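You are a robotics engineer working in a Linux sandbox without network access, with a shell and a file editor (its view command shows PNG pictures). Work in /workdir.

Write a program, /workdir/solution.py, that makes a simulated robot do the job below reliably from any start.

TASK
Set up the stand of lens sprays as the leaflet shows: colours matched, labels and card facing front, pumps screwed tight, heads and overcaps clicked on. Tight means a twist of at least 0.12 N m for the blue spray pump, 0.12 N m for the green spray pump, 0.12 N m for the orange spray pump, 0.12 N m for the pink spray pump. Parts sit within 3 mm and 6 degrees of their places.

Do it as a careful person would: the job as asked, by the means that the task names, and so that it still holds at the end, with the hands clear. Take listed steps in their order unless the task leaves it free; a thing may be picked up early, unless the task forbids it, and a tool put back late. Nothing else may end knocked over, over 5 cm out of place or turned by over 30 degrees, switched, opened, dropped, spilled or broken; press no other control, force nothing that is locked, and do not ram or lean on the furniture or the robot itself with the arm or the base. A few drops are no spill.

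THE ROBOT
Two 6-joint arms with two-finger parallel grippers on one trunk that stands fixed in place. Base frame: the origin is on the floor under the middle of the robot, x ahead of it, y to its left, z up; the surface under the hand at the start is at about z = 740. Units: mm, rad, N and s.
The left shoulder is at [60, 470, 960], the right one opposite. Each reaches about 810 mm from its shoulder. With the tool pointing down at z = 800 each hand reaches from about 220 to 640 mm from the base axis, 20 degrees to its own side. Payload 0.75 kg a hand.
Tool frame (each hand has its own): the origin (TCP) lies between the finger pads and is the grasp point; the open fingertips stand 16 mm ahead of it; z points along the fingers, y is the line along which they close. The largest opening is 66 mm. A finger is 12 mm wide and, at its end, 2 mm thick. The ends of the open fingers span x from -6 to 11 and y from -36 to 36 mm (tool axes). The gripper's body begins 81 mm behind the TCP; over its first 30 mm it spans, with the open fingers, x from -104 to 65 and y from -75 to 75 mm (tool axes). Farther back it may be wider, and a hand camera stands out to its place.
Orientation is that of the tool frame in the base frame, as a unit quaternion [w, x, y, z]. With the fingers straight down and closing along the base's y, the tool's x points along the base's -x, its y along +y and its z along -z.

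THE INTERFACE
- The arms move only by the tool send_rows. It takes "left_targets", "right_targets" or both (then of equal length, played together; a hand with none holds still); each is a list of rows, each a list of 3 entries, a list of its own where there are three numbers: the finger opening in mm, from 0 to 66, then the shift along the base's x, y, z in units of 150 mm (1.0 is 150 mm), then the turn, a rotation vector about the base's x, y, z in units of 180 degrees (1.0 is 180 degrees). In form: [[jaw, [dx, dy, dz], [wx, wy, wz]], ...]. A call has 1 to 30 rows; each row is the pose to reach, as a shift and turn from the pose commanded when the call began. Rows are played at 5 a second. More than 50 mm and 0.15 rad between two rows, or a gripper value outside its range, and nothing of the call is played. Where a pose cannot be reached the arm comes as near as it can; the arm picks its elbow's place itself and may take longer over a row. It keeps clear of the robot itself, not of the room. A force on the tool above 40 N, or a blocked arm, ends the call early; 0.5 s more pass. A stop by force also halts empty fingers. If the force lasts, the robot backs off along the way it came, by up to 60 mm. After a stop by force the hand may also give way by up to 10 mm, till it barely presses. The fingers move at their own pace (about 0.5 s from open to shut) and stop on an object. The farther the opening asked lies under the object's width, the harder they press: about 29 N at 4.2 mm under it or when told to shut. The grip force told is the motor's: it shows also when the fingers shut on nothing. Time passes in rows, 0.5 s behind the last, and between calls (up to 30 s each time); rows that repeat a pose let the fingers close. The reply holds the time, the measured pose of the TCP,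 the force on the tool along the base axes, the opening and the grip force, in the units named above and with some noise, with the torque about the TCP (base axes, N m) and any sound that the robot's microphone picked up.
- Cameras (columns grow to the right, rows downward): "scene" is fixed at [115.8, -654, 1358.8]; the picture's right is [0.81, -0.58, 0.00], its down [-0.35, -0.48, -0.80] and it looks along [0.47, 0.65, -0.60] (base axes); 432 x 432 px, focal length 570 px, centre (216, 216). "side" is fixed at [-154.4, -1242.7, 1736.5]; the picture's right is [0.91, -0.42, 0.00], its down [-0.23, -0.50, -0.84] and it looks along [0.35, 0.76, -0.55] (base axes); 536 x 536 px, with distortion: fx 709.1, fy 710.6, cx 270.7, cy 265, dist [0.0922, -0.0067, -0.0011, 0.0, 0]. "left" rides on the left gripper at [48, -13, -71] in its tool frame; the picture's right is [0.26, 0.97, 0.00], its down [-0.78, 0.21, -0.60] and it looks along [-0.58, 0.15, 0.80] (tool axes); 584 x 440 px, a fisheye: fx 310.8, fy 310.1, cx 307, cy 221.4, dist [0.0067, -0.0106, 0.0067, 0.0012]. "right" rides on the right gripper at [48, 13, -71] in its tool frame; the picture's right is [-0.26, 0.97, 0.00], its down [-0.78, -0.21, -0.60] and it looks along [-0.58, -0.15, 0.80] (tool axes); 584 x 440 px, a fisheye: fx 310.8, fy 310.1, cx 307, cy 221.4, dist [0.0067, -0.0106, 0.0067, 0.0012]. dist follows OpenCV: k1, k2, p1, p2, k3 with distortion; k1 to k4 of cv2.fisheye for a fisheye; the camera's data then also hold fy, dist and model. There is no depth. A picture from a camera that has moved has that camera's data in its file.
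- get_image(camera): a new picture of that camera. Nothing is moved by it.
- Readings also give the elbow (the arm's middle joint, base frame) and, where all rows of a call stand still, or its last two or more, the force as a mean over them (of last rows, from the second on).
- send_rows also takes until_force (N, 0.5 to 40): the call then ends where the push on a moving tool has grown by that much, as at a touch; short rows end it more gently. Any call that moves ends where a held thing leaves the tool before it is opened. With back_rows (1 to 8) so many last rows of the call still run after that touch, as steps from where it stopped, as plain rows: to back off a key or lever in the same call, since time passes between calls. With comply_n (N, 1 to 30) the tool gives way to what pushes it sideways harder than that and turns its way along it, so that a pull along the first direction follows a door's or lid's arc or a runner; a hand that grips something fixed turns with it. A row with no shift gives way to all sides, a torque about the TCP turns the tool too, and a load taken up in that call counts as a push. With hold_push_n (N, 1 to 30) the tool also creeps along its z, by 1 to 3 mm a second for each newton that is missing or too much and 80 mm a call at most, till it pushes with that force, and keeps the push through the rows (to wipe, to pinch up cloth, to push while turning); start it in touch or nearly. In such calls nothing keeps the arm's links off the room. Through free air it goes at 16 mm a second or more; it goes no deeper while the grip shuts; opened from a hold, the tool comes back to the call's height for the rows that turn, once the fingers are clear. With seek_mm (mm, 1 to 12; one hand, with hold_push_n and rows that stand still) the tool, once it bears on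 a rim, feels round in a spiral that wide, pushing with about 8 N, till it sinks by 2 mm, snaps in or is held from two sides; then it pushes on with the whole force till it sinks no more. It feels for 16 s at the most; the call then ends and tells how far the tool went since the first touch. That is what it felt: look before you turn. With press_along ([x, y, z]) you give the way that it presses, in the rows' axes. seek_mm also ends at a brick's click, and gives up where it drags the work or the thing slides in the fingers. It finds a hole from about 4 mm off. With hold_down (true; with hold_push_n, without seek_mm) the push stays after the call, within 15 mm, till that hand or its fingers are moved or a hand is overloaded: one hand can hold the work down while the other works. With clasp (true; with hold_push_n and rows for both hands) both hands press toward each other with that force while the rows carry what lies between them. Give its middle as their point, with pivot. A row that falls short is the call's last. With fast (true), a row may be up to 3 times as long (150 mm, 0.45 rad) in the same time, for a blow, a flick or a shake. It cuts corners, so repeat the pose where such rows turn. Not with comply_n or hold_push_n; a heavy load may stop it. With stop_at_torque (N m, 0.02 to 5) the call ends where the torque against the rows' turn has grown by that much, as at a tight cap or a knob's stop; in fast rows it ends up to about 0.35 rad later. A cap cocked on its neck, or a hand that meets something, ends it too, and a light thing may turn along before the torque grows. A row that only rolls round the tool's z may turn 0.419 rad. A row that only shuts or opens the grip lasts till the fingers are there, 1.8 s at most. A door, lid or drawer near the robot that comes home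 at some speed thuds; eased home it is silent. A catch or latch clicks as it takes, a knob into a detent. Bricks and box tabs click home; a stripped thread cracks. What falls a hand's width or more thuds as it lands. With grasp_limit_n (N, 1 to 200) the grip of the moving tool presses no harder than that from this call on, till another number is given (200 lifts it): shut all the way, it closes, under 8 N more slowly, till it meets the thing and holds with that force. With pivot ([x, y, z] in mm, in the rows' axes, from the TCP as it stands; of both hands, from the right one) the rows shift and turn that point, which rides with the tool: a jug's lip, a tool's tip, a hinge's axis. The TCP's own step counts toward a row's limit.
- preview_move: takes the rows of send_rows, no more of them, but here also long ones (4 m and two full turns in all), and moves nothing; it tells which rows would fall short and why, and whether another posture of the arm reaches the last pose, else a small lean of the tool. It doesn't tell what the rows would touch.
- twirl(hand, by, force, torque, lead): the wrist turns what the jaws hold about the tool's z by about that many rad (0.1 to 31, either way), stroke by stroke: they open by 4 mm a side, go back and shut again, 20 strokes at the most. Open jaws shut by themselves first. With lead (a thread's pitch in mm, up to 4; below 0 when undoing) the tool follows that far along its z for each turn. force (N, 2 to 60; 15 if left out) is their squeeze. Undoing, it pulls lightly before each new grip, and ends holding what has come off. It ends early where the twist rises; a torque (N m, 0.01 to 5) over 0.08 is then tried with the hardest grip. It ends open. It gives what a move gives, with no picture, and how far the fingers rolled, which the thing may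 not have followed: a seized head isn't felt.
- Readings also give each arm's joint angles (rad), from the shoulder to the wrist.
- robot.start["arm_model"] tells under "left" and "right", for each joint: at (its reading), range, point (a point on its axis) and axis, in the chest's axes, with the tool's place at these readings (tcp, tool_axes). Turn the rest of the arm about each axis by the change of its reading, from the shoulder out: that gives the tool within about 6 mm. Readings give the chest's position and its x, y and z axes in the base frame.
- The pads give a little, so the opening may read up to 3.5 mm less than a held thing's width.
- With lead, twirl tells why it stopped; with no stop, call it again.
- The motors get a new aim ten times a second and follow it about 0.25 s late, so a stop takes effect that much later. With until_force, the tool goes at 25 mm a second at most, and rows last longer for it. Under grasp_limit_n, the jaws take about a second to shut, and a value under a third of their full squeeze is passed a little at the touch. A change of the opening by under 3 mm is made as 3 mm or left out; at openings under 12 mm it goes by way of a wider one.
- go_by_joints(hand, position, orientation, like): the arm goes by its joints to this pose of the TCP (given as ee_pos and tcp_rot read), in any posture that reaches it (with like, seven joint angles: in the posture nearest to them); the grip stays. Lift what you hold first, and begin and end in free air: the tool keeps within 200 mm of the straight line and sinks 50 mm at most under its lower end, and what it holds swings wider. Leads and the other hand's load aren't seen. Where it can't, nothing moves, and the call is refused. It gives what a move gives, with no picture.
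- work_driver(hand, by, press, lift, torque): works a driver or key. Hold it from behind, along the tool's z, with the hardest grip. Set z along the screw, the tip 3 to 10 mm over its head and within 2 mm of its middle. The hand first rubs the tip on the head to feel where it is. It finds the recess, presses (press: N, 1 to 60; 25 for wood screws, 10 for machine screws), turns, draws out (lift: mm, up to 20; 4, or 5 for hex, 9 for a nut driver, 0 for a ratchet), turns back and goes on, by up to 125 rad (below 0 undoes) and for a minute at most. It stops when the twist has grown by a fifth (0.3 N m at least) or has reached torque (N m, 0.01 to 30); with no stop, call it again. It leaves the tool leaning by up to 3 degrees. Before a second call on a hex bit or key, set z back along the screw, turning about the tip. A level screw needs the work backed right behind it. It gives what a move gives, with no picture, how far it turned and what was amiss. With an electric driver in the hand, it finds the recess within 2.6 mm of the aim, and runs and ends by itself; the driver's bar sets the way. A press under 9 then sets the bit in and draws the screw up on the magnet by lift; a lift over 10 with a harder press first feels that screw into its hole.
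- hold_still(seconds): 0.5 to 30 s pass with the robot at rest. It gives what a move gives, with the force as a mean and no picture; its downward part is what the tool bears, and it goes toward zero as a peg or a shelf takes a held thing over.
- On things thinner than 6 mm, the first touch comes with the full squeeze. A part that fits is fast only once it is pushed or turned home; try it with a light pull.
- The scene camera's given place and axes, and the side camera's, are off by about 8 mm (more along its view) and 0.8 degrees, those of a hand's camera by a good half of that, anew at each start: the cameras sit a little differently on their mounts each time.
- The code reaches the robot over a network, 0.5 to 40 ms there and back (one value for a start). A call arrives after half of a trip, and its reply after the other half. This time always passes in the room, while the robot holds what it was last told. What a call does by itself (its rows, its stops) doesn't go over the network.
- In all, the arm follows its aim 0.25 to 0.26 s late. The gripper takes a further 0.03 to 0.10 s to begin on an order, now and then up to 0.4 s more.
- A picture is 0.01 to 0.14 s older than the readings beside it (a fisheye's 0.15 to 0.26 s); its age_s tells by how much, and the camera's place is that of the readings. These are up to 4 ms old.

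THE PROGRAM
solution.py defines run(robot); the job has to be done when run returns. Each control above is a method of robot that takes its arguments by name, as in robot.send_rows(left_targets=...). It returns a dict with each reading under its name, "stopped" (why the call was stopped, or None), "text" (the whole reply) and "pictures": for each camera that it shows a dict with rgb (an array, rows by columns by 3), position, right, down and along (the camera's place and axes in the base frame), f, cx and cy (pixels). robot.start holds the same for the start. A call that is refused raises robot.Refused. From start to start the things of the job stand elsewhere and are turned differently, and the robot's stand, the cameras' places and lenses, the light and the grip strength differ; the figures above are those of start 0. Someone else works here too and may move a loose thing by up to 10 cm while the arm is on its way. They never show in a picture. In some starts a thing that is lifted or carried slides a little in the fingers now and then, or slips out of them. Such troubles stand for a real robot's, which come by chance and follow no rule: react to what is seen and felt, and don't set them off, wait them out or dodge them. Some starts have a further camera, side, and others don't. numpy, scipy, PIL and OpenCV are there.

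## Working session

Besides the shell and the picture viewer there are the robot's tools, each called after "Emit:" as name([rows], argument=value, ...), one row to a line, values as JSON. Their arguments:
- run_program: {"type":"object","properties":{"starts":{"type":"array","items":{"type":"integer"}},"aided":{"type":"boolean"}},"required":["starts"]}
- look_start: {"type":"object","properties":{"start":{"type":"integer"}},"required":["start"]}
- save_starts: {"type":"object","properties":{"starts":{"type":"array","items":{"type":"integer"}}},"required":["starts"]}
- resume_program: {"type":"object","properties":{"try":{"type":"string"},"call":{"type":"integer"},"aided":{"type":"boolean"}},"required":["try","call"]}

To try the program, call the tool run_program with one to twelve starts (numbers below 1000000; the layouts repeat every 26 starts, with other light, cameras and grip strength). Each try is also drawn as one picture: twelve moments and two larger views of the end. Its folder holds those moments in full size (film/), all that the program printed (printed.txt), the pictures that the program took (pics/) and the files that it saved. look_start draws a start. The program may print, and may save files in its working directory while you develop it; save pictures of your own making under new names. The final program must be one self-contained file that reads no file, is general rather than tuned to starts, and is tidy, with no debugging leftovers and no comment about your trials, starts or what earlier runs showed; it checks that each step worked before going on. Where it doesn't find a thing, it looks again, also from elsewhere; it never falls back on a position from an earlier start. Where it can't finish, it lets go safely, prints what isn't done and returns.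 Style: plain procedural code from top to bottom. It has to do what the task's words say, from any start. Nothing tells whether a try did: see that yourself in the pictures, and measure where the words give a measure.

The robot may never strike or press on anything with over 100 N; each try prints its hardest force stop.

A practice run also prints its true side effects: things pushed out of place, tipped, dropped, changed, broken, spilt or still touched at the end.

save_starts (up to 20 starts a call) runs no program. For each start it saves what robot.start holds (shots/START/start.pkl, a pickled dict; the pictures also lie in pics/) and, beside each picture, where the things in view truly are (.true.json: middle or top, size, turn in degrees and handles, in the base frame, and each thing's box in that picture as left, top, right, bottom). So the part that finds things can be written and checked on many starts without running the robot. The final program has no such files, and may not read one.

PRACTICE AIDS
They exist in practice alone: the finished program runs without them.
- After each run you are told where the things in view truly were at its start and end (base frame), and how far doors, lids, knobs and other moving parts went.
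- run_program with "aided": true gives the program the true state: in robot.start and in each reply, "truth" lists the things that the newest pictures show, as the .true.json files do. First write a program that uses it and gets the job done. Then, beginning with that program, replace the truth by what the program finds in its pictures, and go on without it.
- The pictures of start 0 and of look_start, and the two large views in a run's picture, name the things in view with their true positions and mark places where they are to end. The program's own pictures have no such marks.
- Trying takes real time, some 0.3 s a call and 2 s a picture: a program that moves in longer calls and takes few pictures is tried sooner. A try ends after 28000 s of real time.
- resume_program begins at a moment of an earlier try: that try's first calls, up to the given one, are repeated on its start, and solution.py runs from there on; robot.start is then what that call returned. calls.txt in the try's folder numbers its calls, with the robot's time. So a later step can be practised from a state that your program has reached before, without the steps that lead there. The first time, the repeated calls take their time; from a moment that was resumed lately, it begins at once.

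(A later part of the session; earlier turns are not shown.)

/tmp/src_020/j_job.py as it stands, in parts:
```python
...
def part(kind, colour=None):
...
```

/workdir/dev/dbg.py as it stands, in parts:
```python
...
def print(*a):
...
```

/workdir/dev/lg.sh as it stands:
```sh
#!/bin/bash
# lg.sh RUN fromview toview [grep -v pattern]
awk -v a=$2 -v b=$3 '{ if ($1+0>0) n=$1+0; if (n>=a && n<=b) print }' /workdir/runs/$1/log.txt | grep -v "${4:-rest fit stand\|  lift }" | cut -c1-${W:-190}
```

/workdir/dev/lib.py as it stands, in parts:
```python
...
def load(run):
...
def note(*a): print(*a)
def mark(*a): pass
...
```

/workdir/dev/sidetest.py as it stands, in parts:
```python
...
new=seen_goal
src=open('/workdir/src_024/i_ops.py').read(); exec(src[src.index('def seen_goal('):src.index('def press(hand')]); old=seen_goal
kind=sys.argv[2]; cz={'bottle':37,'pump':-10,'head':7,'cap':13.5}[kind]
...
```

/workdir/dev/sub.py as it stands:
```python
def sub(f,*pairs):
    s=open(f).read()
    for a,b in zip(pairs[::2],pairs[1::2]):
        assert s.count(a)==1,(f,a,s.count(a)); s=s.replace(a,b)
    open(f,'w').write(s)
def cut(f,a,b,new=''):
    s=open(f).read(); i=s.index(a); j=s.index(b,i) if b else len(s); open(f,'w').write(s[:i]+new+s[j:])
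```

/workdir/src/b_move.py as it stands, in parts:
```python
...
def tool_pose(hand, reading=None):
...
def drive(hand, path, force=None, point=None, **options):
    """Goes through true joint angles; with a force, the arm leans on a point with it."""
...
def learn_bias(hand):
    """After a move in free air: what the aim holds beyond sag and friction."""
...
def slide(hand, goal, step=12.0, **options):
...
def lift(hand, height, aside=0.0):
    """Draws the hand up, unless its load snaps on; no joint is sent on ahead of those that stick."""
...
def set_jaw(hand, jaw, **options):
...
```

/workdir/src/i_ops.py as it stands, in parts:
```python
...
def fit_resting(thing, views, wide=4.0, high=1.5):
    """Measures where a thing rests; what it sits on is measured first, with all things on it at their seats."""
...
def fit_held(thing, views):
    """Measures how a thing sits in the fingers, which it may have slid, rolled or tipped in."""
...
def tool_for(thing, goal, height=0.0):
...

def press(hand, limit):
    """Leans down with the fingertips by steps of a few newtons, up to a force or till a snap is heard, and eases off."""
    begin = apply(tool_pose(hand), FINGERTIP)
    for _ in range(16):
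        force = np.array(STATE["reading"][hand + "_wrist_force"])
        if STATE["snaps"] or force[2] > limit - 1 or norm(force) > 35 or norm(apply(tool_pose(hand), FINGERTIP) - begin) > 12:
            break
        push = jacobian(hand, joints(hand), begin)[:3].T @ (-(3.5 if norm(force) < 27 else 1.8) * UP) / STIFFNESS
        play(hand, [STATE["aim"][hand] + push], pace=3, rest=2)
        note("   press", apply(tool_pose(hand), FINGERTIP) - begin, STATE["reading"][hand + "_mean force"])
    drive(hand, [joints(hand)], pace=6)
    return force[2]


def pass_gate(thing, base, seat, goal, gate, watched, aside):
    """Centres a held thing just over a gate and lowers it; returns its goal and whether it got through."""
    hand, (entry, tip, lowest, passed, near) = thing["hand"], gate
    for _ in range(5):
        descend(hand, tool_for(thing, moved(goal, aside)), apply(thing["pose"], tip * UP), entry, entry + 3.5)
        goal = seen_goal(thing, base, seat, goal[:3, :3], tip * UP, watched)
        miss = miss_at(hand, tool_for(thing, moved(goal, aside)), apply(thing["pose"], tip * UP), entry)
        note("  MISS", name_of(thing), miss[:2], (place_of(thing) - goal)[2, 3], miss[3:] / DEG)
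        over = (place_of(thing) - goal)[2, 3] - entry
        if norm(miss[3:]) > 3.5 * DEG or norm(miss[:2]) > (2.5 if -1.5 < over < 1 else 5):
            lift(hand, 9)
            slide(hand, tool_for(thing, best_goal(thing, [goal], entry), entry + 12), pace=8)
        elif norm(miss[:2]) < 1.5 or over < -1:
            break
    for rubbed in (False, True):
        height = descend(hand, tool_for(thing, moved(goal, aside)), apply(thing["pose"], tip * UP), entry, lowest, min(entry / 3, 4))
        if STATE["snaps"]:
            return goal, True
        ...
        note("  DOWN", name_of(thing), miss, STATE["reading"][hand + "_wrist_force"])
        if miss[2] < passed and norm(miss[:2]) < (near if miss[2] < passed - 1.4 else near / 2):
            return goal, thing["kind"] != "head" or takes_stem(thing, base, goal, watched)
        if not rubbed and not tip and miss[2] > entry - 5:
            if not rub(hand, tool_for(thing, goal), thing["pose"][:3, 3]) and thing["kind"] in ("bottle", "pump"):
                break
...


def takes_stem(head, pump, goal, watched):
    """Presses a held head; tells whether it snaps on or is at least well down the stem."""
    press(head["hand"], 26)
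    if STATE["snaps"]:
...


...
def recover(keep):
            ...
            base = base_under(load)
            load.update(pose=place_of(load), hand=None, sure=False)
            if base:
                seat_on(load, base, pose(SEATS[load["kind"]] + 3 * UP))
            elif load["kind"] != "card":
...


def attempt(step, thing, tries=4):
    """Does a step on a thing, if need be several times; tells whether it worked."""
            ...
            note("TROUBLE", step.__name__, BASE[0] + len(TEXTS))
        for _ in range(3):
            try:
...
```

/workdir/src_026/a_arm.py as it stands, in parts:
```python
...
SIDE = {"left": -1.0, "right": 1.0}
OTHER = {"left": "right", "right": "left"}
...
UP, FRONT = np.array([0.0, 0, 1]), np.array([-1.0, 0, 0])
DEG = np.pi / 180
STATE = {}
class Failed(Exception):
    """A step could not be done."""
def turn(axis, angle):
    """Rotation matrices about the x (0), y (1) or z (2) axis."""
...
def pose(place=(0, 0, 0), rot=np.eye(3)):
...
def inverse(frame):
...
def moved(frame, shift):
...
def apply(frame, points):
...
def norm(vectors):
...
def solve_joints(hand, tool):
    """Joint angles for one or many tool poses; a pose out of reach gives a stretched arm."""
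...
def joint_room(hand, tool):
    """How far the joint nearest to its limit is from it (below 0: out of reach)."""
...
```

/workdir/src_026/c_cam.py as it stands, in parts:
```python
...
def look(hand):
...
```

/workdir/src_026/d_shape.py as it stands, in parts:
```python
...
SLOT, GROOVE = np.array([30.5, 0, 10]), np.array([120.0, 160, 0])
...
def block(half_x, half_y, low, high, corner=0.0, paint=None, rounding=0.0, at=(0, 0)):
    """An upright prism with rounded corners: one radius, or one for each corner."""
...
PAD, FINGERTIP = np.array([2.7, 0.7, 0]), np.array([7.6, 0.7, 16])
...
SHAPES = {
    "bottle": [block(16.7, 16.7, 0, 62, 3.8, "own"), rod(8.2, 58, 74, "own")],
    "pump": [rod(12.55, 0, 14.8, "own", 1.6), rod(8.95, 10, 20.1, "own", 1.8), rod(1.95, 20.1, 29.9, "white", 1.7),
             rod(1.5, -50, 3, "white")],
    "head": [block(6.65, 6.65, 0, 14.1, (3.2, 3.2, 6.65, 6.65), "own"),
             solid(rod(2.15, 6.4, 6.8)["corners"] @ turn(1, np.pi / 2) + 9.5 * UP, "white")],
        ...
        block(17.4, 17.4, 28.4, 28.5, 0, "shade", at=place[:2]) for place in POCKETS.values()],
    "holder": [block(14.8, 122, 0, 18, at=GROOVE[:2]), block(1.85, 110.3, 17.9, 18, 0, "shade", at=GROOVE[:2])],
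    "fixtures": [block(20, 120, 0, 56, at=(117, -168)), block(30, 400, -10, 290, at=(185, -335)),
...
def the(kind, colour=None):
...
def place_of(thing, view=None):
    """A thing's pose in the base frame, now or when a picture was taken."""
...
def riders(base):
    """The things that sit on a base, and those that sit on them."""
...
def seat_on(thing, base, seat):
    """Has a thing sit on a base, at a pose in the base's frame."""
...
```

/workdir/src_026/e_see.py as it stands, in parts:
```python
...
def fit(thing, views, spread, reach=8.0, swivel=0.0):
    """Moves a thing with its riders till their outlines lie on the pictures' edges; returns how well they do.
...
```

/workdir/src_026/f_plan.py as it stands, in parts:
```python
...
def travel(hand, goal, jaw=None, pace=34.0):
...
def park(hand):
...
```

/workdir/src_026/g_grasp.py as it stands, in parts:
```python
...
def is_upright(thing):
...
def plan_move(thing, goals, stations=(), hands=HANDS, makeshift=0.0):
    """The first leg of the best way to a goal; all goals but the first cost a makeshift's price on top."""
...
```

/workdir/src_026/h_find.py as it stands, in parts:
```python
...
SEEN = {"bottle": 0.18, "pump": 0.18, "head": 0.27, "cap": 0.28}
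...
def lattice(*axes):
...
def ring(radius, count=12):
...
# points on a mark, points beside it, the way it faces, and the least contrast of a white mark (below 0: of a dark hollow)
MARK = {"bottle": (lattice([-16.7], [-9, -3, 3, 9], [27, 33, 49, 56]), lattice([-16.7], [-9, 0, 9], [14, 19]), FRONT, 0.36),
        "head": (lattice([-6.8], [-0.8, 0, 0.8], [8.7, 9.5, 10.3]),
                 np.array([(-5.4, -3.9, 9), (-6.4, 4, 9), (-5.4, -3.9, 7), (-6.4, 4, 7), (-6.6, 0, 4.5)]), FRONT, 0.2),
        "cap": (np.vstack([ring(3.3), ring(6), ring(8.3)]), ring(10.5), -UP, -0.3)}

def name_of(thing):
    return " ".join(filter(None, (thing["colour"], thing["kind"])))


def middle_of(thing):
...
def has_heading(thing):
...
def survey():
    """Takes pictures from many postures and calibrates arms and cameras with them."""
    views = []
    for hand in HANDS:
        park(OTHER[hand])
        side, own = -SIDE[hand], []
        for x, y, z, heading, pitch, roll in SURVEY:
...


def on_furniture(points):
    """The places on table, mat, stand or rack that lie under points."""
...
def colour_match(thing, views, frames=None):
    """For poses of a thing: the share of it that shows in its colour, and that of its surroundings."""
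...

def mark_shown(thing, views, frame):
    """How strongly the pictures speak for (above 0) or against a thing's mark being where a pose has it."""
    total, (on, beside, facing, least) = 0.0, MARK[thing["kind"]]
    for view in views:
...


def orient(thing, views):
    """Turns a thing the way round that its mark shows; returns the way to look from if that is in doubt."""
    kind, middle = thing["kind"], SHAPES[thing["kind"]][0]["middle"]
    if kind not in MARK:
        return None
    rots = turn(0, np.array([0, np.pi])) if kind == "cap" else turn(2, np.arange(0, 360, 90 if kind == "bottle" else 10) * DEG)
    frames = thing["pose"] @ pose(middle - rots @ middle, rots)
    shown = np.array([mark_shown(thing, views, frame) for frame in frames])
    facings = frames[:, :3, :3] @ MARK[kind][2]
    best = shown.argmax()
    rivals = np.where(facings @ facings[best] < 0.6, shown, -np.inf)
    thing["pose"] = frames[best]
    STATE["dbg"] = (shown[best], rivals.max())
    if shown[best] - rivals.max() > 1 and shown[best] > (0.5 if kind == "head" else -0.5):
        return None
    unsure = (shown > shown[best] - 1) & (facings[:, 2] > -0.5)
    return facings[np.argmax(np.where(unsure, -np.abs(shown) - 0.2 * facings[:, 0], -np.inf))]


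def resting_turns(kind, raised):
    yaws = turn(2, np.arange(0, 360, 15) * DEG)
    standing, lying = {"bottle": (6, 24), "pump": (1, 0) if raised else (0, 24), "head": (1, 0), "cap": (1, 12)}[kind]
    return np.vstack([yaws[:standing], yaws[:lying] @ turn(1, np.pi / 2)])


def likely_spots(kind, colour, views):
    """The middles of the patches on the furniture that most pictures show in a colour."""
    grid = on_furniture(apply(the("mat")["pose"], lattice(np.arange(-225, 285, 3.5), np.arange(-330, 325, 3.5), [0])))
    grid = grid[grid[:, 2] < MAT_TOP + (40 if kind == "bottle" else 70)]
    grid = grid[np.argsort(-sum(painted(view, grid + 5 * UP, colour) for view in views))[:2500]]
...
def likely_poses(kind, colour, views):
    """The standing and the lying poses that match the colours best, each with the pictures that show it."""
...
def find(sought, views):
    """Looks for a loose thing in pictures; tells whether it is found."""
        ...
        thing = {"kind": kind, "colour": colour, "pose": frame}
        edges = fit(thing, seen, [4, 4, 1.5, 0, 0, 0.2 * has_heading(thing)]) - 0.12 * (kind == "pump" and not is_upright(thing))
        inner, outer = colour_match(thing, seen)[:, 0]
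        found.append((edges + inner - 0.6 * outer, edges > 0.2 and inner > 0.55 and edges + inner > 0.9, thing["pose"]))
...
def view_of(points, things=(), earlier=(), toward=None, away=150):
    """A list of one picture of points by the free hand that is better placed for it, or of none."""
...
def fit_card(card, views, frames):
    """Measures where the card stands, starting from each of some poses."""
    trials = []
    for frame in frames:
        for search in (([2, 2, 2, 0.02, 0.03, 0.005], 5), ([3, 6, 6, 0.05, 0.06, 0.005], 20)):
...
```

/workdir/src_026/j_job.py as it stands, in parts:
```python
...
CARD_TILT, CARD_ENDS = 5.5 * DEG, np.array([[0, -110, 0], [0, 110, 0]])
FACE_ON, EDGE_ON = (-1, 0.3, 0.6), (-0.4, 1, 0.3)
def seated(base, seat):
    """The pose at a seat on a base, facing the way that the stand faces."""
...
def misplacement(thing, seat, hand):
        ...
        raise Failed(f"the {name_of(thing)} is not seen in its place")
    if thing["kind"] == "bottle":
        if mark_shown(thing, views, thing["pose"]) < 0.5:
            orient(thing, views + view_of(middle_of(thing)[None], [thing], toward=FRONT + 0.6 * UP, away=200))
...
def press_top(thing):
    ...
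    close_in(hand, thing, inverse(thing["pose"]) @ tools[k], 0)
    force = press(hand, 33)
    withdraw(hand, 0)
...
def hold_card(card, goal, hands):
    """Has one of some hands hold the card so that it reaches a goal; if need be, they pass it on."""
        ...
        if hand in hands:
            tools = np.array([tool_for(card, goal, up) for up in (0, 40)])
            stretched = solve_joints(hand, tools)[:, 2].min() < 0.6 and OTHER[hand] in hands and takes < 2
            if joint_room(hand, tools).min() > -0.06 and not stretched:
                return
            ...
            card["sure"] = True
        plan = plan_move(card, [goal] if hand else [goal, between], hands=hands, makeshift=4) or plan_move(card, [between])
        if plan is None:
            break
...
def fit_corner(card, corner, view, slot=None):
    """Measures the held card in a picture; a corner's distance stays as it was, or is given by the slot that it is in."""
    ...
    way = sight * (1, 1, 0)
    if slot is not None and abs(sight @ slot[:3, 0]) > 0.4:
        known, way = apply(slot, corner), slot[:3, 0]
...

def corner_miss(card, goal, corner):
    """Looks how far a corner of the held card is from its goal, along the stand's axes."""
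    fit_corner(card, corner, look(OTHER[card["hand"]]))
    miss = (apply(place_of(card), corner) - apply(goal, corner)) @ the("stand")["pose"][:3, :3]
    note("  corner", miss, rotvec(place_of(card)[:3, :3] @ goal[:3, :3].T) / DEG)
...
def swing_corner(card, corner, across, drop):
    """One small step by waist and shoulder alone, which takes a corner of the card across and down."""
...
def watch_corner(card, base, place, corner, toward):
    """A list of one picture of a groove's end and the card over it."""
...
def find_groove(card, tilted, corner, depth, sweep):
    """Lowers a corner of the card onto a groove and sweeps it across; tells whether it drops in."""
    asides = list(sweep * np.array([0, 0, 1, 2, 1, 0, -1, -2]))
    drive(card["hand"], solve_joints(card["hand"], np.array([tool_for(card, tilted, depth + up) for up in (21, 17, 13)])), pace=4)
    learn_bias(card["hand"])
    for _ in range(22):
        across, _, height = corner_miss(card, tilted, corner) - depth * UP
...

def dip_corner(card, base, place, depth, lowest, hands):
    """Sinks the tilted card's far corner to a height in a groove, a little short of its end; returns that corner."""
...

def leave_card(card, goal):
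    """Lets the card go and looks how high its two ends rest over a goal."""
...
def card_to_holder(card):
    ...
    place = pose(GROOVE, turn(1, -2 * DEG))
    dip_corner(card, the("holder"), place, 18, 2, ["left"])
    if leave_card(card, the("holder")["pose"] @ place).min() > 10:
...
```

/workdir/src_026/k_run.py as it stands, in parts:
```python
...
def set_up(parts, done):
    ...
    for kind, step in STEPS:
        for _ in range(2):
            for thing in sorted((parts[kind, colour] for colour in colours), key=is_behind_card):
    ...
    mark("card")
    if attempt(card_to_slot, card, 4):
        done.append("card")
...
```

```bash
cd /workdir/src; cat > /tmp/e2.py <<'EOF'
exec(open('/workdir/dev/sub.py').read())
# C
sub('j_job.py','''            tools = np.array([tool_for(card, goal, up) for up in (0, 40)])
            stretched = solve_joints(hand, tools)[:, 2].min() < 0.6 and OTHER[hand] in hands and takes < 2
            if joint_room(hand, tools).min() > -0.06 and not stretched:''','''            tools = np.array([tool_for(card, goal, up) for up in (0, 40, 80)])
            stretched = solve_joints(hand, tools)[:, 2].min() < 0.5 and OTHER[hand] in hands and takes < 2
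            if joint_room(hand, tools[:2]).min() > -0.06 and not stretched:''',
'''        plan = plan_move(card, [goal] if hand else [goal, between], hands=hands, makeshift=4) or plan_move(card, [between])
''','''        plan = (plan_move(card, [moved(goal, 50 * UP)] + [between] * (not hand), hands=hands, makeshift=4)
                or plan_move(card, [goal], hands=hands) or plan_move(card, [between]))
''',
'''    drive(card["hand"], solve_joints(card["hand"], np.array([tool_for(card, tilted, depth + up) for up in (21, 17, 13)])), pace=4)
    learn_bias(card["hand"])
''','''    for up in (21, 17, 13):
        slide(card["hand"], tool_for(card, tilted, depth + up), pace=4)
''')
# D
sub('d_shape.py','''[block(14.8, 122, 0, 18, at=GROOVE[:2]), block(1.85, 110.3, 17.9, 18, 0, "shade", at=GROOVE[:2])]''','''[block(13.8, 120.5, 0, 17, at=GROOVE[:2]), block(1.85, 110.3, 16.9, 17, 0, "shade", at=GROOVE[:2])]''')
sub('j_job.py','abs(sight @ slot[:3, 0]) > 0.4','abs(sight @ slot[:3, 0]) > 0.25',
'''def corner_miss(card, goal, corner):
    """Looks how far a corner of the held card is from its goal, along the stand's axes."""
    fit_corner(card, corner, look(OTHER[card["hand"]]))
''','''def corner_miss(card, goal, corner, inside=False):
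    """Looks how far a corner of the held card, over a groove or inside it, is from its goal along the stand's axes."""
    fit_corner(card, corner, look(OTHER[card["hand"]]), goal if inside else None)
''')
cut('j_job.py','def dip_corner(','def leave_card(','''def sink_corner(card, tilted, corner, depth, lowest):
    """Lowers a corner that has dropped into a groove to a height; tells whether it is well inside."""
    note(" SINK")
    height = (apply(place_of(card), corner) - apply(tilted, corner))[2]
    for _ in range(7):
        swing_corner(card, corner, 0, np.clip(height - lowest, 1, 3.5))
        height = corner_miss(card, tilted, corner, True)[2]
        if height < lowest + 1.5:
            break
    return height < depth - 6


def dip_corner(card, base, place, depth, lowest, hands):
    """Sinks the tilted card's far corner to a height in a groove, a little short of its end; returns that corner."""
    hold_card(card, base["pose"] @ place, hands)
    hand, far = card["hand"], SIDE[card["hand"]]
    corner = np.array([0, 110 * far, 0])
    slanted = place @ pose(corner - (0, 10 * far, 0), turn(0, -CARD_TILT * far)) @ pose(-corner)
    park(OTHER[hand])
    travel(hand, tool_for(card, base["pose"] @ slanted, depth + 25), pace=20)
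    for sweep in (0.8, -1.0, 1.3):
        views = watch_corner(card, base, place, corner, FACE_ON) + watch_corner(card, base, place, corner, EDGE_ON)
        if min(fit_resting(base, views, 4, 2.5), max(fit_held(card, views) for _ in range(3))) < 0.2:
            raise Failed("it is not seen over the groove")
        fit_resting(base, views[-1:], 0.7, 0.5)
        mark("card_over")
        tilted = base["pose"] @ slanted
        if find_groove(card, tilted, corner, depth, sweep) and sink_corner(card, tilted, corner, depth, lowest):
            return corner
        lift(hand, 20)
    raise Failed("its corner does not find the groove")


''')
sub('j_job.py','dip_corner(card, the("holder"), place, 18, 2, ["left"])','dip_corner(card, the("holder"), place, 17, 2, ["left"])')
# E
sub('h_find.py','''    views = []
    for _ in range(3):
        views += view_of(middle_of(thing)[None], [thing] + riders(thing), views, away=180)
''','''    views, spray = [], [part for part in STATE["things"].values() if part["colour"] == thing["colour"]]
    for _ in range(3):
        views += view_of(middle_of(thing)[None], spray, views, away=180)
''')
cut('j_job.py','''    trials = []
    for place in (seat, thing["seat"][:3, 3]):''','''    if thing["kind"] == "bottle":
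        if mark_shown''','''    places = (seat, thing["seat"][:3, 3])
    for _ in range(2):
        trials = []
        for place in places:
            seat_on(thing, base, inverse(base["pose"]) @ seated(base, place))
            trials.append((fit_resting(thing, views, 1.5, 2.5) * (0.85 if trials else 1), inverse(base["pose"]) @ thing["pose"]))
        quality, found = max(trials, key=lambda trial: trial[0])
        seat_on(thing, base, found)
        if quality > SEEN[thing["kind"]]:
            break
        fit_resting(the("stand"), views, 10)
    else:
        raise Failed(f"the {name_of(thing)} is not seen in its place")
''')
# F
cut('i_ops.py','def press(hand, limit):','        push = jacobian','''def press(hand, limit, rigid=np.inf):
    """Leans down with the fingertips by steps of a few newtons till a snap is heard, and eases off.

    It ends at a limit of force, or at a lower one on a thing that does not yield.
    """
    begin = apply(tool_pose(hand), FINGERTIP)
    for _ in range(16):
        force, gone = np.array(STATE["reading"][hand + "_wrist_force"]), apply(tool_pose(hand), FINGERTIP) - begin
        if STATE["snaps"] or force[2] > (limit if gone[2] < -0.8 else min(limit, rigid)) or norm(force) > 35 or norm(gone) > 12:
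            break
''')
sub('i_ops.py','press(head["hand"], 26)','press(head["hand"], 24, 14.5)',
'''        if miss[2] < passed and norm(miss[:2]) < (near if miss[2] < passed - 1.4 else near / 2):
            return goal, thing["kind"] != "head" or takes_stem(thing, base, goal, watched)
''','''        inside = miss[2] < passed and norm(miss[:2]) < (near if miss[2] < passed - 1.4 else near / 2)
        if inside and (thing["kind"] != "head" or takes_stem(thing, base, goal, watched)):
            return goal, True
''')
sub('j_job.py','press(hand, 33)','press(hand, 32)')
# H
sub('h_find.py','''    grid = on_furniture(apply(the("mat")["pose"], lattice(np.arange(-225, 285, 3.5), np.arange(-330, 325, 3.5), [0])))
''','''    grid = lattice(np.arange(-225, 285, 3.5), np.arange(-330, 325, 3.5), [0])
    behind_leaflet = (grid[:, 0] > 200) & (grid[:, 1] < 65)
    grid = on_furniture(apply(the("mat")["pose"], grid[~behind_leaflet]))
''')
sub('k_run.py','for _ in range(2):','for _ in range(3):','attempt(card_to_slot, card, 4)','attempt(card_to_slot, card, 8)')
sub('i_ops.py','''            load.update(pose=place_of(load), hand=None, sure=False)
            if base:''','''            load.update(pose=place_of(load), hand=None, sure=False)
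            set_jaw(hand, load["width"] + 12)
            if base:''')
EOF
python3 /tmp/e2.py; cd ..; ./mk.sh dev/stop.py dev/j.py; python3 dev/names.py; cat dev/lib.py | head -60; cat dev/findtest.py; python3 /tmp/pr.py head | head -60
```

```text
unused {'total'} in colour_match
UNDEFINED ['SAVED'] in restore
unused {'parts'} in ONLY
unused globals ['aided_world', 'run', 'time']
import pickle,time,sys,glob
exec(''.join(open(f).read() for f in sorted(glob.glob('/workdir/src/[a-y]_*.py'))))
np.set_printoptions(precision=2,suppress=True,linewidth=170)
def grid(ims,cols,out='/tmp/m.png'):
    h=max(i.shape[0] for i in ims);w=max(i.shape[1] for i in ims)
    W=np.zeros((h*((len(ims)+cols-1)//cols),w*cols,3),np.uint8)
    for k,i in enumerate(ims): W[h*(k//cols):h*(k//cols)+i.shape[0],w*(k%cols):w*(k%cols)+i.shape[1]]=i
    cv2.imwrite(out,W[...,::-1])
def crop(v,centre,half,size=300,pts=(),gamma=1.0,text=None):
    s=size/(2*half); c=np.asarray(centre,float)
    M=np.array([[-s,0,size/2+s*c[0]],[0,-s,size/2+s*c[1]]])
    im=cv2.warpAffine(v['rgb'],M,(size,size),flags=cv2.INTER_CUBIC)
    if gamma!=1: im=((im/255.)**gamma*255).astype(np.uint8)
    for P,col in pts:
        for p in np.reshape(P,(-1,2)): cv2.circle(im,tuple(np.round((M@[*p,1])*8).astype(int)),8,col,-1,shift=3)
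    if text: cv2.putText(im,str(text),(2,12),0,0.45,(255,255,0))
    return im
class Lazy(dict):
    def __missing__(s,k):
        if k!='rgb': raise KeyError(k)
        s[k]=cv2.imdecode(s['jpg'],1); return s[k]
def load(run):
    V,S,truth=pickle.load(open(f'/workdir/runs/{run}/views.pkl','rb'))
    STATE.update(S); STATE['things']={}
    if V is None:
        V=sum([pickle.load(open(f,'rb')) for f in sorted(glob.glob(f'/workdir/runs/{run}/v0*.pkl'))],[])
        V=[Lazy(v) for v in V]
        for v in V: v.pop('rgb')
    for v in V:
        if 'hands' not in v: v['hands']={v['hand']:(v['tool'],v['jaw'])}
    if run[:3]>='023':
        for v in V[:22]: place_view(v,STATE['offset'][v['hand']],STATE['mount'][v['hand']])
    return V,truth
exec(open('/workdir/dev/common.py').read())
def show(v,thing,half=None,size=300,gamma=1.0,text=None,edges=True):
    fr=place_of(thing,v); pts=[]; parts=SHAPES[thing['kind']]
    for p in parts:
        P,px,n=outline(v,thing,p,fr)
        if len(P): pts.append((px,(255,255,255)))
    allp=project(v,apply(fr,np.vstack([p['corners'] for p in parts if p['paint']])))
    c=(allp.min(0)+allp.max(0))/2
    return crop(v,c,half or np.ptp(allp,axis=0).max()*.7+4,size,pts if edges else (),gamma,text)
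def plane_view(v,origin,ex,ey,half,res,step,gamma=.8):
    hx,hy=half
    U,W=np.meshgrid(np.arange(-hx,hx,res),np.arange(-hy,hy,res))
    P=origin+U[...,None]*np.asarray(ex,float)-W[...,None]*np.asarray(ey,float)
    im=cv2.remap(v['rgb'],project(v,P).astype(np.float32),None,cv2.INTER_CUBIC); im=((im/255.)**gamma*255).astype(np.uint8); o=im.copy()
    for g in np.arange(-(hx//step)*step,hx,step): x=int(round((g+hx)/res)); cv2.line(o,(x,0),(x,9999),(255,255,255) if g else (255,0,0),1)
    for g in np.arange(-(hy//step)*step,hy,step): x=int(round((g+hy)/res)); cv2.line(o,(0,x),(9999,x),(255,255,255) if g else (255,0,0),1)
    return cv2.addWeighted(im,.65,o,.35,0)
def side_view(v,origin,half,res,step,gamma=.8):
    d=unit((origin-v['eye'][:3,3])*(1,1,0)); return plane_view(v,origin,np.cross(d,UP),UP,half,res,step,gamma)
def overlay(v,keys,scale=1.0,gamma=.8):
    STATE['things']=v['things']; im=cv2.resize(v['rgb'],None,fx=scale,fy=scale,interpolation=cv2.INTER_CUBIC if scale>1 else cv2.INTER_AREA); im=((im/255.)**gamma*255).astype(np.uint8)
    for k,t in v['things'].items():
        if k in keys or k[0] in keys:
            for p in SHAPES[t['kind']]:
                for px in outline(v,t,p,place_of(t,v))[1]: cv2.circle(im,tuple(np.round((px+.5)*scale*8-4).astype(int)),6,(255,0,0),-1,shift=3)
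    return np.ascontiguousarray(im[::-1,::-1])
def at_mark(run,name):
exec(open('/workdir/dev/lib.py').read())
for run in sys.argv[1:]:
    V,tr=load(run); V=V[:22]; T=from_truth(tr); t0=time.time()
    find_kit(V); th=STATE['things']
    print('==',run,th['stand',None]['pose'][:3,3]-T['stand',None]['pose'][:3,3],flush=True)
    info={}
    for kind in ('pump','bottle','cap','head'):
        for c in COLOURS:
            find(dict(kind=kind,colour=c),V); info[kind,c]=STATE['dbg']
    for k,d in info.items():
        t=th.get(k)
        if not t: print('  MISSING',k,d,k in T and middle_of(T[k]).round()); continue
        STATE['dbg']=(9,0); doubt=orient(t,V); od=STATE['dbg']
        fit(t,best_views(t,V),[2,2,1.5,0,0,0.1*has_heading(t)],4)
        e=middle_of(t)-middle_of(T[k]) if k in T else np.zeros(3)
        ax=2 if k[0] in('cap','pump') or not is_upright(t) else 0
        a=np.arccos(np.clip(t['pose'][:3,ax]@T[k]['pose'][:3,ax],-1,1))/DEG if k in T else 0
        if norm(e)>13 or (a>6 and doubt is None) or d[0][1]<.28 or d[0][2]<.66: print('  ',*k,e,round(a),'DOUBT' if doubt is not None else '',np.array(od),d[0])
    

100 b @5.3 9:1.1 13:1.7 15:3.1 18:3.5 SNAP 22:6.5 
100 g @4.0 12:1.4 SNAP 13:4.1 
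100 o @4.0 10:1.0 13:1.4 17:2.6 18:3.1 SNAP 20:6.2 
100 p @4.9 10:0.6 14:2.4 SNAP 14:5.6SNAP 
102 g @5.5 11:0.1 15:0.2 17:0.3 21:0.7 24:1.1 23:15.0 
102 g @5.0 9:-0.2 15:-0.1 16:0.3 20:0.3 22:0.5 21:9.5 26:9.7 
102 g @1.6 12:0.5 15:0.7 17:0.8 21:0.9 24:0.9 32:1.2 
102 o @5.1 7:1.1 11:2.8 SNAP 14:5.6 
102 p @3.5 17:1.5 19:1.8 SNAP 19:4.7
67 b @3.5 15:1.0 SNAP 16:3.8 
67 g @4.5 11:1.9 SNAP 13:5.2 
67 o @5.5 8:1.9 11:2.3 14:4.0 18:4.3 SNAP 20:7.0 
67 p @5.2 7:1.6 11:2.7 14:3.7 17:4.1 SNAP 18:6.6
79 b @5.0 10:1.2 14:2.5 SNAP 14:5.6 
79 g @5.0 11:1.1 13:2.1 18:2.8 SNAP 18:5.3 
79 o @5.2 11:2.0 SNAP 14:4.3 
79 p @4.4 11:1.7 14:3.0 SNAP 18:5.7
81 b @5.1 9:1.0 12:2.8 SNAP 14:6.0 
81 o @4.4 13:1.9 15:2.9 SNAP 17:5.2 
81 p @4.9 13:1.9 16:2.8 SNAP 19:5.5
84 b @4.5 13:1.0 13:1.2 17:1.7 SNAP 19:5.0 
84 g @4.9 8:1.0 12:1.5 16:2.5 17:2.9 SNAP 21:5.7 
84 o @4.1 8:1.6 11:1.7 SNAP 13:4.7 
84 p @3.7 16:2.2 SNAP 16:5.2
85 b @5.4 10:0.6 15:1.8 18:1.9 21:2.3 20:7.7 22:10.0 26:10.3 
    TOP 3:2.3 8:2.5 12:2.8 17:2.9 20:2.9 22:3.0 26:3.0 31:3.0 33:3.1 
    TOP 6:2.4 9:2.5 17:2.7 18:2.8 21:2.9 25:2.9 30:2.9 30:3.0 33:3.0 
    TOP 4:2.6 8:2.9 12:3.1 16:3.2 19:3.3 24:3.3 28:3.4 30:3.5 32:3.5 
    TOP 5:3.1 8:3.3 12:3.5 19:3.9 21:3.9 23:3.9 27:4.0 31:4.0 32:4.0 
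    TOP 5:2.3 9:2.6 15:2.7 18:2.7 20:2.8 28:3.0 28:3.0 30:3.1 31:3.1 32:3.2 
    TOP 4:3.6 8:3.9 12:4.0 17:4.1 20:4.0 23:4.0 30:4.1 30:4.1 31:4.1 32:4.2 32:4.2 
    TOP 6:1.6 10:1.8 14:1.8 18:1.8 22:1.9 28:2.0 27:2.0 31:2.2 31:2.3 SNAP 29:3.5 
85 g @3.4 18:1.3 SNAP 17:4.3 
85 o @4.8 12:1.5 16:2.0 20:2.6 SNAP 20:5.5 
85 p @5.3 11:0.8 14:2.1 17:2.6 20:3.3 SNAP 20:10.4
91 b @4.3 13:1.1 17:2.1 19:2.7 22:3.6 SNAP 20:9.3 
91 g @4.3 15:1.0 17:2.2 SNAP 19:5.1 
91 o @4.5 12:1.2 SNAP 15:5.3 
91 p @5.1 9:0.7 14:1.9 SNAP 15:5.7
92 b @5.1 10:0.6 15:2.0 17:2.4 SNAP 19:5.4 
92 g @5.3 9:0.9 13:2.0 15:2.9 SNAP 19:5.8 
92 o @5.2 8:1.1 12:2.0 16:3.0 SNAP 18:5.7 
92 p @4.1 11:1.8 15:3.1 SNAP 15:5.7
94 b @3.2 15:1.1 SNAP 15:4.1 
94 g @4.4 12:0.2 15:1.2 20:2.1 22:2.3 SNAP 23:5.2 
94 o @4.1 16:1.6 SNAP 16:4.0 
94 p @4.8 10:0.6 13:2.3 SNAP 15:5.4
95 b @5.1 15:1.4 17:1.7 SNAP 19:4.6 
95 g @4.5 13:0.7 15:2.2 SNAP 17:4.7 
95 o @5.6 10:0.8 13:0.7 18:0.7 21:0.7 26:0.8 
95 o @5.5 9:0.1 13:0.1 18:0.1 22:0.1 25:0.2 30:0.7 
95 o @3.4 12:0.4 17:1.9 19:2.5 SNAP 21:5.2 
95 p @3.7 14:1.5 SNAP 14:4.6
```

```bash
cd /workdir; cat dev/pics.py; W=150 dev/lg.sh 026_start102 298 325 "desc|lift|press|rest fit|held fit"; python3 dev/pics.py 026_start102:head:green:16:303,304,305,306,307,308,309,310,311,312
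```

```text
# pics.py kind colour half  RUN:i,j,k RUN:...   [-e]
exec(open('/workdir/dev/lib.py').read())
a=[x for x in sys.argv[1:] if not x.startswith('-')]; ims=[]
for spec in a:
    run,kind,col,half,lst=spec.split(':'); V,_=load(run)
    for i in map(int,lst.split(',')):
        v=V[i-1]; STATE['things']=v['things']; t=v['things'][kind,col or None]
        c=apply(place_of(t,v),SHAPES[kind][0]['middle']); s=v['focal'][0]/norm(c-v['eye'][:3,3]); pts=[]
        if '-e' in sys.argv:
            for o in v['things'].values():
                if o['colour']==(col or None):
                    for p in SHAPES[o['kind']]: pts.append((outline(v,o,p,place_of(o,v))[1],(255,255,255) if o is t else (0,255,255)))
        ims.append(crop(v,project(v,c),float(half)*s,300,pts,.75,f'{run.split("t")[-1]} {i}'))
grid(ims,4)
 298 rest fit stand 0.43 [ 1.04 -0.68  0.86] -0.05
 298 MARK held_green_head 1775
 299 held fit green head [0.15 0.17 0.16 0.13 0.11 0.13 0.06 0.1  0.1  0.11 0.19] [-0.65  0.07  0.05] [ 0.24 -1.1   0.6 ]
 299 rest fit stand 0.46 [-1.52  0.83 -1.45] 0.14
 299 rest fit green bottle 0.58 [-0.02 -0.17  0.33] 0.94
 299 rest fit green pump 0.57 [-0.02 -0.    0.07] 0.0
 300 WATCHED True
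 301 held fit green head [0.16 0.18 0.14 0.14 0.15 0.09 0.05 0.17 0.1  0.15 0.23] [-0.71 -0.19  0.  ] [-1.01 -0.07 -1.46]
>>>> green head: the green head is not seen in the hand
 301 TROUBLE click_on 1782
 302 held fit green head [0.12 0.13 0.1  0.1  0.1  0.07 0.03 0.08 0.16 0.1  0.19] [-0.05 -0.04  0.2 ] [-0.3  -0.47 -0.38]
 302     desc (0.8)3.0/2.8 (1.0)3.0/3.1 (1.4)3.0/4.8 (2.0)3.0/3.5 (3.3)1.0/0.9 [-1.79  3.46] -5.9  
 303 rest fit green head 0.1 [2.42 2.33 0.54] -2.28
 304 rest fit stand 0.47 [ 0.25 -0.7   1.17] 0.09
 305 inspect green head [364.92   8.25 759.17] [-0.29  0.96  0.  ] 1.0 None ((2.3313797159204745), (1.0213776728401336))
 306 inspect green head [364.67   7.41 759.59] [-0.4   0.92  0.  ] 1.0 [-0.97 -0.24  0.  ] ((2.105934920618747), (1.2767507678434118))
 307 inspect green head [366.46   4.85 757.52] [-0.88  0.47 -0.  ] 1.0 [ 0.85  0.53 -0.  ] ((0.0), (0.0))
 308 inspect green head [368.85   8.97 758.28] [ 0.23  0.97 -0.  ] 1.0 None ((2.425394113123697), (0.25963291756451684))
 308 rest fit green head 0.23 [ 0.23 -0.54 -1.6 ] 0.64
 308 PLAN green head ([('right', (10.0), [([122.0, 55.0], '', 0.7), ([44.0, 55.0], '', 0.6)])], 0)
 309 rest fit green head 0.29 [-3.47 -1.3  -0.26] 0.58
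 310 rest fit green head 0.29 [-0.68  0.85 -1.07] 2.62
 311 rest fit green head 0.27 [-0.73  0.66 -0.35] 1.09
 311     desc (2.6)2.1/1.0 (0.2)3.1/1.6 (1.0)0.0/0.1 (0.6)1.4/0.0 (0.6)1.4/-0.0 (0.6)1.4/0.0 (0.6)1.4/0.0 [-0.04  0.73] 1.4 STOP 
 311 width 12.7 24.7
 311    lift [-0.53  0.36  2.1 ] [-0.64  0.3  -0.02]
 311    lift [0.26 1.98 8.37] [ 0.03 -0.21  0.27]
 311    lift [-0.24  1.58 13.66] [ 0.18 -0.34  0.22]
 311    lift [-0.33 -0.23 19.44] [ 0.25 -0.27  0.12]
 312 held fit green head [0.25 0.28 0.3  0.3  0.19 0.29 0.22 0.31 0.28 0.28 0.25] [-2.43 -0.25 -1.23] [-0.16  1.03 -0.18]
 312 MARK held_green_head 1829
 313 held fit green head [0.25 0.25 0.21 0.2  0.18 0.2  0.14 0.33 0.25 0.17 0.23] [ 0.84 -0.47 -1.34] [-2.51 -1.46 -3.88]
 313 rest fit stand 0.34 [1.48 2.2  2.29] -0.82
 313 rest fit green bottle 0.48 [-0.12 -0.52  0.34] -0.56
 313 rest fit green pump 0.43 [-0.13 -0.1   0.13] -0.0
 314 WATCHED True
 315 held fit green head [0.25 0.26 0.18 0.17 0.16 0.2  0.15 0.31 0.25 0.26 0.26] [-0.4  -0.08 -0.07] [-0.66  0.34 -1.  ]
 315 rest fit stand 0.45 [-1.06 -0.73 -1.75] 0.79
 315 rest fit green bottle 0.45 [-0.16 -0.41  0.53] -0.74
 315 rest fit green pump 0.41 [-0.17 -0.11  0.27] 0.0
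 316 rest fit stand 0.45 [ 0.08 -2.59 -1.28] -0.45
 316 rest fit green bottle 0.5 [-0.06  0.2   0.25] -0.53
 316 rest fit green pump 0.47 [-0.09  0.2   0.17] -0.0
 316   side 0.06 [1.   0.35 1.61] angle 79.38 error [0. 0. 0.]
 316     desc (1.7)4.0/-1.5 (2.5)4.0/8.9 (1.0)4.0/0.8 (1.6)4.0/7.1 (1.4)2.8/-0.1 (1.4)2.9/4.0 (0.5)0.0/2.1 (0.5)0.0/-1.0 (0.6)0.0/-0.1 [0.27 0.02] 8.3
 317 held fit green head [0.28 0.29 0.2  0.17 0.17 0.18 0.16 0.22 0.29 0.29 0.28] [ 1.04 -0.08 -0.98] [-0.66 -0.12 -1.4 ]
 317 rest fit stand 0.4 [ 0.42 -0.46 -0.07] 0.07
 317 rest fit green bottle 0.46 [-0.3  -0.42  0.4 ] -0.58
 317 rest fit green pump 0.42 [ 0.04  0.03 -0.01] 0.0
 318 rest fit stand 0.44 [-0.38 -2.2  -1.36] -0.58
 318 rest fit green bottle 0.43 [0.14 0.05 0.12] -0.65
 318 rest fit green pump 0.38 [0.12 0.04 0.09] -0.0
 318   side 0.19 [2.14 0.88 1.54] angle 75.72 error [0. 0. 0.]
 318   MISS green head [-1.32 -0.64] 8.94 [-0.74  0.18  1.48]
 318     desc (1.5)0.0/-1.2 (1.5)0.0/-0.3 (1.3)1.5/1.7 (0.9)0.0/0.3 (0.2)2.3/1.2 (0.1)2.3/-0.2 (1.3)0.0/2.2 (0.5)2.3/0.2 [-0.39 -0.68] 5.0 STOP 
 319 held fit green head [0.24 0.23 0.16 0.15 0.25 0.15 0.12 0.21 0.23 0.24 0.25] [-0.39  0.22  0.02] [0.76 0.21 0.98]
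 319 rest fit stand 0.41 [-0.46  0.43  0.17] 0.01
 319 rest fit green bottle 0.47 [-0.43 -0.37  0.34] -1.0
 319 rest fit green pump 0.42 [0.04 0.01 0.02] -0.0
 320 rest fit stand 0.43 [ 0.02 -2.55 -1.48] -0.57
 320 rest fit green bottle 0.43 [0.13 0.06 0.06] -0.5
 320 rest fit green pump 0.38 [0.21 0.02 0.01] -0.0
 320   side 0.16 [ 0.91 -0.03  1.8 ] angle 73.73 error [0. 0. 0.]
 320   DOWN green head [ 0.45 -0.66  5.02] [-8.0, -10.0, 2.6]
 320    press [0.48 1.64 0.22] [2.39, 2.76, 8.83]
 320    press [0.63 1.84 0.13] [3.76, 4.89, 14.69]
 320    press [ 0.63  0.82 -0.27] [-3.45, -3.83, 15.54]
 320    press [ 0.62  0.83 -0.28] [2.35, 2.94, 20.18]
 320    press [ 0.67  0.81 -0.46] [1.54, 1.47, 22.02]
 320    press [-1.86 -1.71 -9.51] [-2.9, -4.15, 21.49]
 320    press [-1.72 -1.49 -9.7 ] [2.09, 2.37, 26.49]
 321 held fit green head [0.08 0.12 0.18 0.07 0.19 0.07 0.12 0.04 0.19 0.16 0.17] [0.87 0.17 0.75] [ 0.71 -0.47  0.92]
>>>> green head: the green head is not seen in the hand
 321 TROUBLE click_on 1867
 321    lift [1.21 1.48 5.01] [ 0.13 -0.14 -0.13]
 321    lift [0.63 0.95 8.2 ] [ 0.13 -0.05 -0.18]
 321    lift [-1.44 -0.11 10.19] [-0.41  0.44  0.22]
 322 ALONG [0.15 0.47] [-1.59 -0.24 10.17]
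 322    lift [-0.39 -0.63  3.4 ] [ 0.03  0.03 -0.1 ]
 322    lift [0.24 0.22 9.8 ] [-0.01  0.03 -0.02]
 322    lift [-0.35 -0.3  14.6 ] [ 0.06  0.03 -0.02]
 322    lift [-0.12 -0.64 19.7 ] [-0.09  0.12 -0.09]
 323 rest fit stand 0.42 [ 0.3  -1.26 -1.71] -0.46
 323 MARK held_green_head 1878
 324 held fit green head [0.1  0.24 0.14 0.15 0.03 0.07 0.06 0.04 0.23 0.16 0.21] [-1.67 -0.29 -6.48] [-0.16 -2.29 -0.21]
 324 rest fit stand 0.43 [-0.57  1.77  1.5 ] 0.21
 324 rest fit green bottle 0.51 [-0.18  0.11  0.28] -0.27
 324 rest fit green pump 0.49 [-0.07 -0.02  0.11] 0.0
 325 WATCHED True
```

View /tmp/m.png

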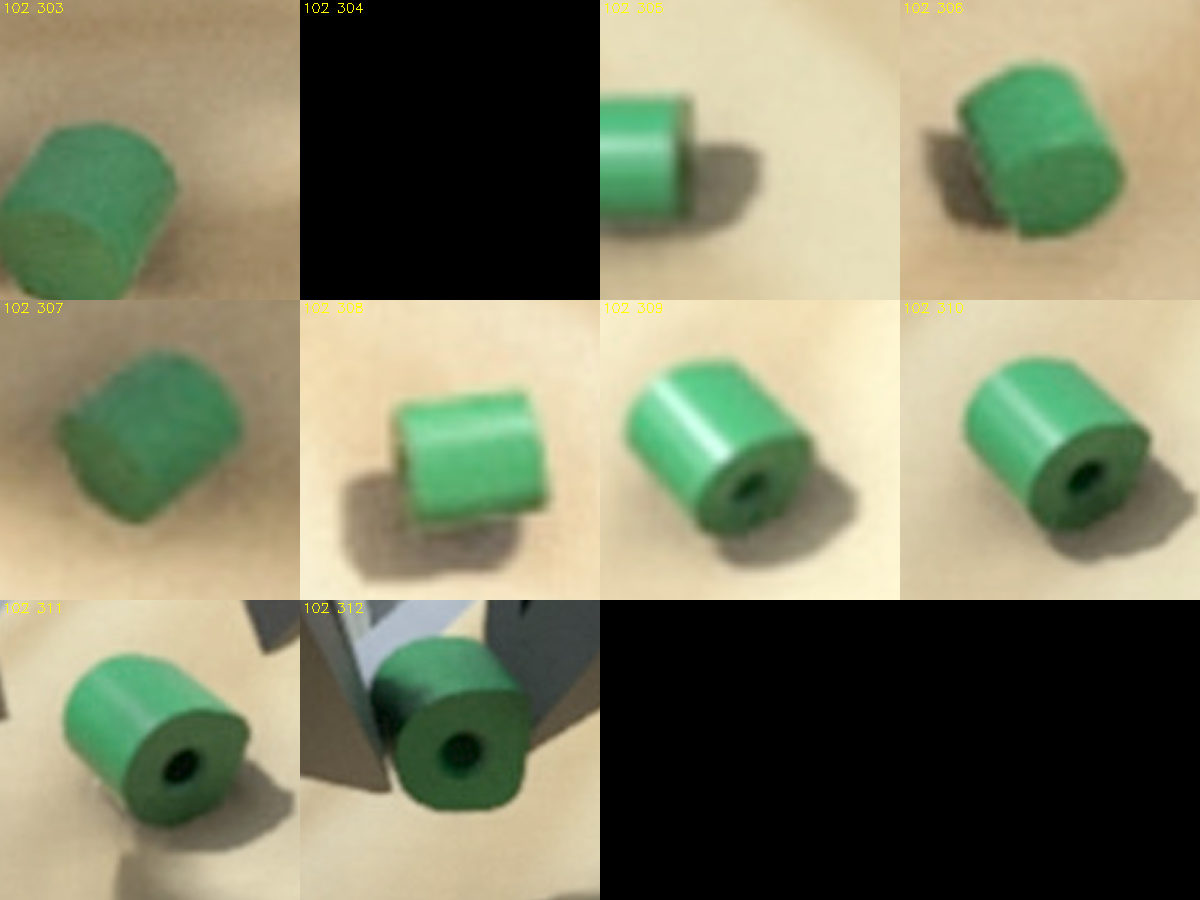

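```bash
cd /workdir/src; cat > /tmp/e3.py <<'EOF'
exec(open('/workdir/dev/sub.py').read())
cut('h_find.py','MARK = {','def name_of','''LABEL = (lattice([-16.7], [-9, -3, 3, 9], [27, 33, 49, 56]), lattice([-16.7], [-9, 0, 9], [14, 19]), FRONT, 0.36)
NOZZLE = (lattice([-6.8], [-0.8, 0, 0.8], [8.7, 9.5, 10.3]),
          np.array([(-5.4, -3.9, 9), (-6.4, 4, 9), (-5.4, -3.9, 7), (-6.4, 4, 7), (-6.6, 0, 4.5)]), FRONT, 0.2)
SOCKET = (ring(1.1), ring(4.3), -UP, -0.3)
MOUTH = (np.vstack([ring(3.3), ring(6), ring(8.3)]), ring(10.5), -UP, -0.3)
MARKS = {"bottle": [LABEL], "pump": [], "head": [SOCKET, NOZZLE], "cap": [MOUTH]}


''')
sub('h_find.py','''def mark_shown(thing, views, frame):''','''def mark_shown(thing, mark, views, frame):''',
'''    total, (on, beside, facing, least) = 0.0, MARK[thing["kind"]]''','''    total, (on, beside, facing, least) = 0.0, mark''')
cut('h_find.py','def orient(','def likely_spots','''def orient(thing, views):
    """Turns a thing the way round that its marks show; returns the way to look from if that is in doubt."""
    middle = SHAPES[thing["kind"]][0]["middle"]
    for mark in MARKS[thing["kind"]]:
        rots = turn(1, np.array([0, np.pi])) if mark[3] < 0 else turn(2, np.arange(0, 360, 90 if mark is LABEL else 10) * DEG)
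        frames = thing["pose"] @ pose(middle - rots @ middle, rots)
        shown = np.array([mark_shown(thing, mark, views, frame) for frame in frames])
        facings, best = frames[:, :3, :3] @ mark[2], shown.argmax()
        rivals = np.where(facings @ facings[best] < 0.6, shown, -np.inf)
        thing["pose"] = frames[best]
        STATE["dbg"] = (shown[best], rivals.max())
        if shown[best] - rivals.max() < 1 or shown[best] < (0.5 if mark is NOZZLE else -0.5):
            unsure = (shown > shown[best] - 1) & (facings[:, 2] > -0.5)
            return facings[np.argmax(np.where(unsure, -np.abs(shown) - 0.2 * facings[:, 0], -np.inf))]
    return None


def resting_turns(kind, raised):
    yaws = turn(2, np.arange(0, 360, 15) * DEG)
    standing, lying = {"bottle": (6, 24), "pump": (1, 0) if raised else (0, 24), "head": (1, 12), "cap": (1, 12)}[kind]
    return np.vstack([yaws[:standing], yaws[:lying] @ turn(0, -np.pi / 2)])


''')
sub('h_find.py','''        edges = fit(thing, seen, [4, 4, 1.5, 0, 0, 0.2 * has_heading(thing)]) - 0.12 * (kind == "pump" and not is_upright(thing))
''','''        fallen = kind in ("pump", "head") and not is_upright(thing)
        yaw = 0.7 if fallen and kind == "head" else 0.2 * has_heading(thing)
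        edges = fit(thing, seen, [4, 4, 1.5, 0, 0, yaw]) - 0.12 * fallen
''')
sub('j_job.py','mark_shown(thing, views, thing["pose"])','mark_shown(thing, LABEL, views, thing["pose"])')
EOF
python3 /tmp/e3.py; cd ..; sed -n 60,90p dev/lib.py; cat > /tmp/g.py <<'EOF'
exec(open('/workdir/dev/lib.py').read())
V,_=load('026_start102')
for lst in ([305],[305,306],[305,306,307],[305,306,307,308],[308,309],[309,310,311]):
    vs=[V[i-1] for i in lst]; STATE['things']=vs[-1]['things']; t=STATE['things']['head','green']
    STATE['things'].pop(('head','green'))
    for fr,seen in likely_poses('head','green',vs):
        th=dict(kind='head',colour='green',pose=fr); up=is_upright(th); e=fit(th,seen,[4,4,1.5,0,0,.2 if up else .7]); e2=fit(th,seen,[2,2,1.5,0,0,.2 if up else .4],4)
        print('   ',up,round(e,2),round(e2,2),colour_match(th,seen)[:,0],fr[:3,2],th['pose'][:3,2])
    ok=find(t,vs); d=STATE['dbg']; tw=orient(t,vs)
    print(lst,ok,middle_of(t),t['pose'][:3,2],t['pose'][:3,0],tw,STATE['dbg'])
EOF
python3 /tmp/g.py
```

```text
def at_mark(run,name):
    n,s=pickle.load(open(f'/workdir/runs/{run}/marks.pkl','rb'))[name]; STATE.update(s); return STATE['things']
def note(*a): print(*a)
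def mark(*a): pass
def at_call(run,n,things):
    import ast
    T=pickle.load(open(f'/workdir/runs/{run}/texts.pkl','rb')); r={}
    for name,t in T[:n]:
        for l in t.split('\n'):
            k,_,v=l.partition(': ')
            if k.startswith(('left_','right_')):
                try: r[k]=ast.literal_eval(v)
                except Exception: pass
    STATE['reading']=r; STATE['things']=things
    True 0.22 0.21 [0.7  0.09] [0. 0. 1.] [ 0. -0.  1.]
    False 0.35 0.35 [0.86 0.  ] [-0.87  0.5   0.  ] [-0.83  0.55  0.  ]
[305] True [365.93   6.03 758.11] [-0.83  0.55  0.  ] [0.55 0.83 0.  ] [-0.83  0.55  0.  ] (np.float64(0.0), np.float64(0.0))
    True 0.24 0.27 [0.75 0.33] [0. 0. 1.] [0. 0. 1.]
    True 0.21 0.22 [0.8  0.19] [0. 0. 1.] [ 0. -0.  1.]
    False 0.39 0.4 [0.93 0.19] [-0.5   0.87  0.  ] [-0.82  0.57  0.  ]
    False 0.2 0.2 [0.7  0.09] [-0.5   0.87  0.  ] [-0.38  0.93 -0.  ]
[305, 306] True [366.52   6.9  757.71] [-0.82  0.57  0.  ] [ 0.37  0.53 -0.77] None (np.float64(2.3034572055587317), np.float64(0.0))
    True 0.23 0.23 [0.86 0.22] [0. 0. 1.] [-0. -0.  1.]
    False 0.33 0.38 [0.92 0.16] [-0.5   0.87  0.  ] [-0.83  0.56  0.  ]
[305, 306, 307] True [367.43   7.26 757.85] [-0.68  0.74  0.  ] [ 0.56  0.52 -0.64] [-0.47 -0.43  0.77] (np.float64(0.7871608089241695), np.float64(0.0))
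    True 0.21 0.22 [0.85 0.19] [0. 0. 1.] [0. 0. 1.]
    False 0.38 0.38 [0.94 0.16] [-0.71  0.71  0.  ] [-0.8  0.6  0. ]
[305, 306, 307, 308] True [366.77   7.18 758.35] [-0.8  0.6  0. ] [ 0.46  0.61 -0.64] [-0.39 -0.51  0.77] (np.float64(0.9063398580392052), np.float64(0.0))
    True 0.24 0.24 [0.83 0.24] [0. 0. 1.] [ 0. -0.  1.]
    False 0.36 0.37 [0.91 0.12] [-0.71  0.71  0.  ] [-0.79  0.61  0.  ]
[308, 309] True [366.59   7.32 758.41] [-0.79  0.62  0.  ] [ 0.31  0.39 -0.87] None (np.float64(2.047709695199844), np.float64(0.0))
    True 0.26 0.27 [0.83 0.37] [0. 0. 1.] [-0. -0.  1.]
    False 0.28 0.29 [0.68 0.  ] [-0.5  -0.87  0.  ] [-0.6 -0.8  0. ]
[309, 310, 311] True [365.32   5.05 757.53] [-0.  0.  1.] [-0.31  0.95 -0.  ] [-1.    0.04 -0.  ] (np.float64(0.8384679589795851), np.float64(0.20784966853041048))
```

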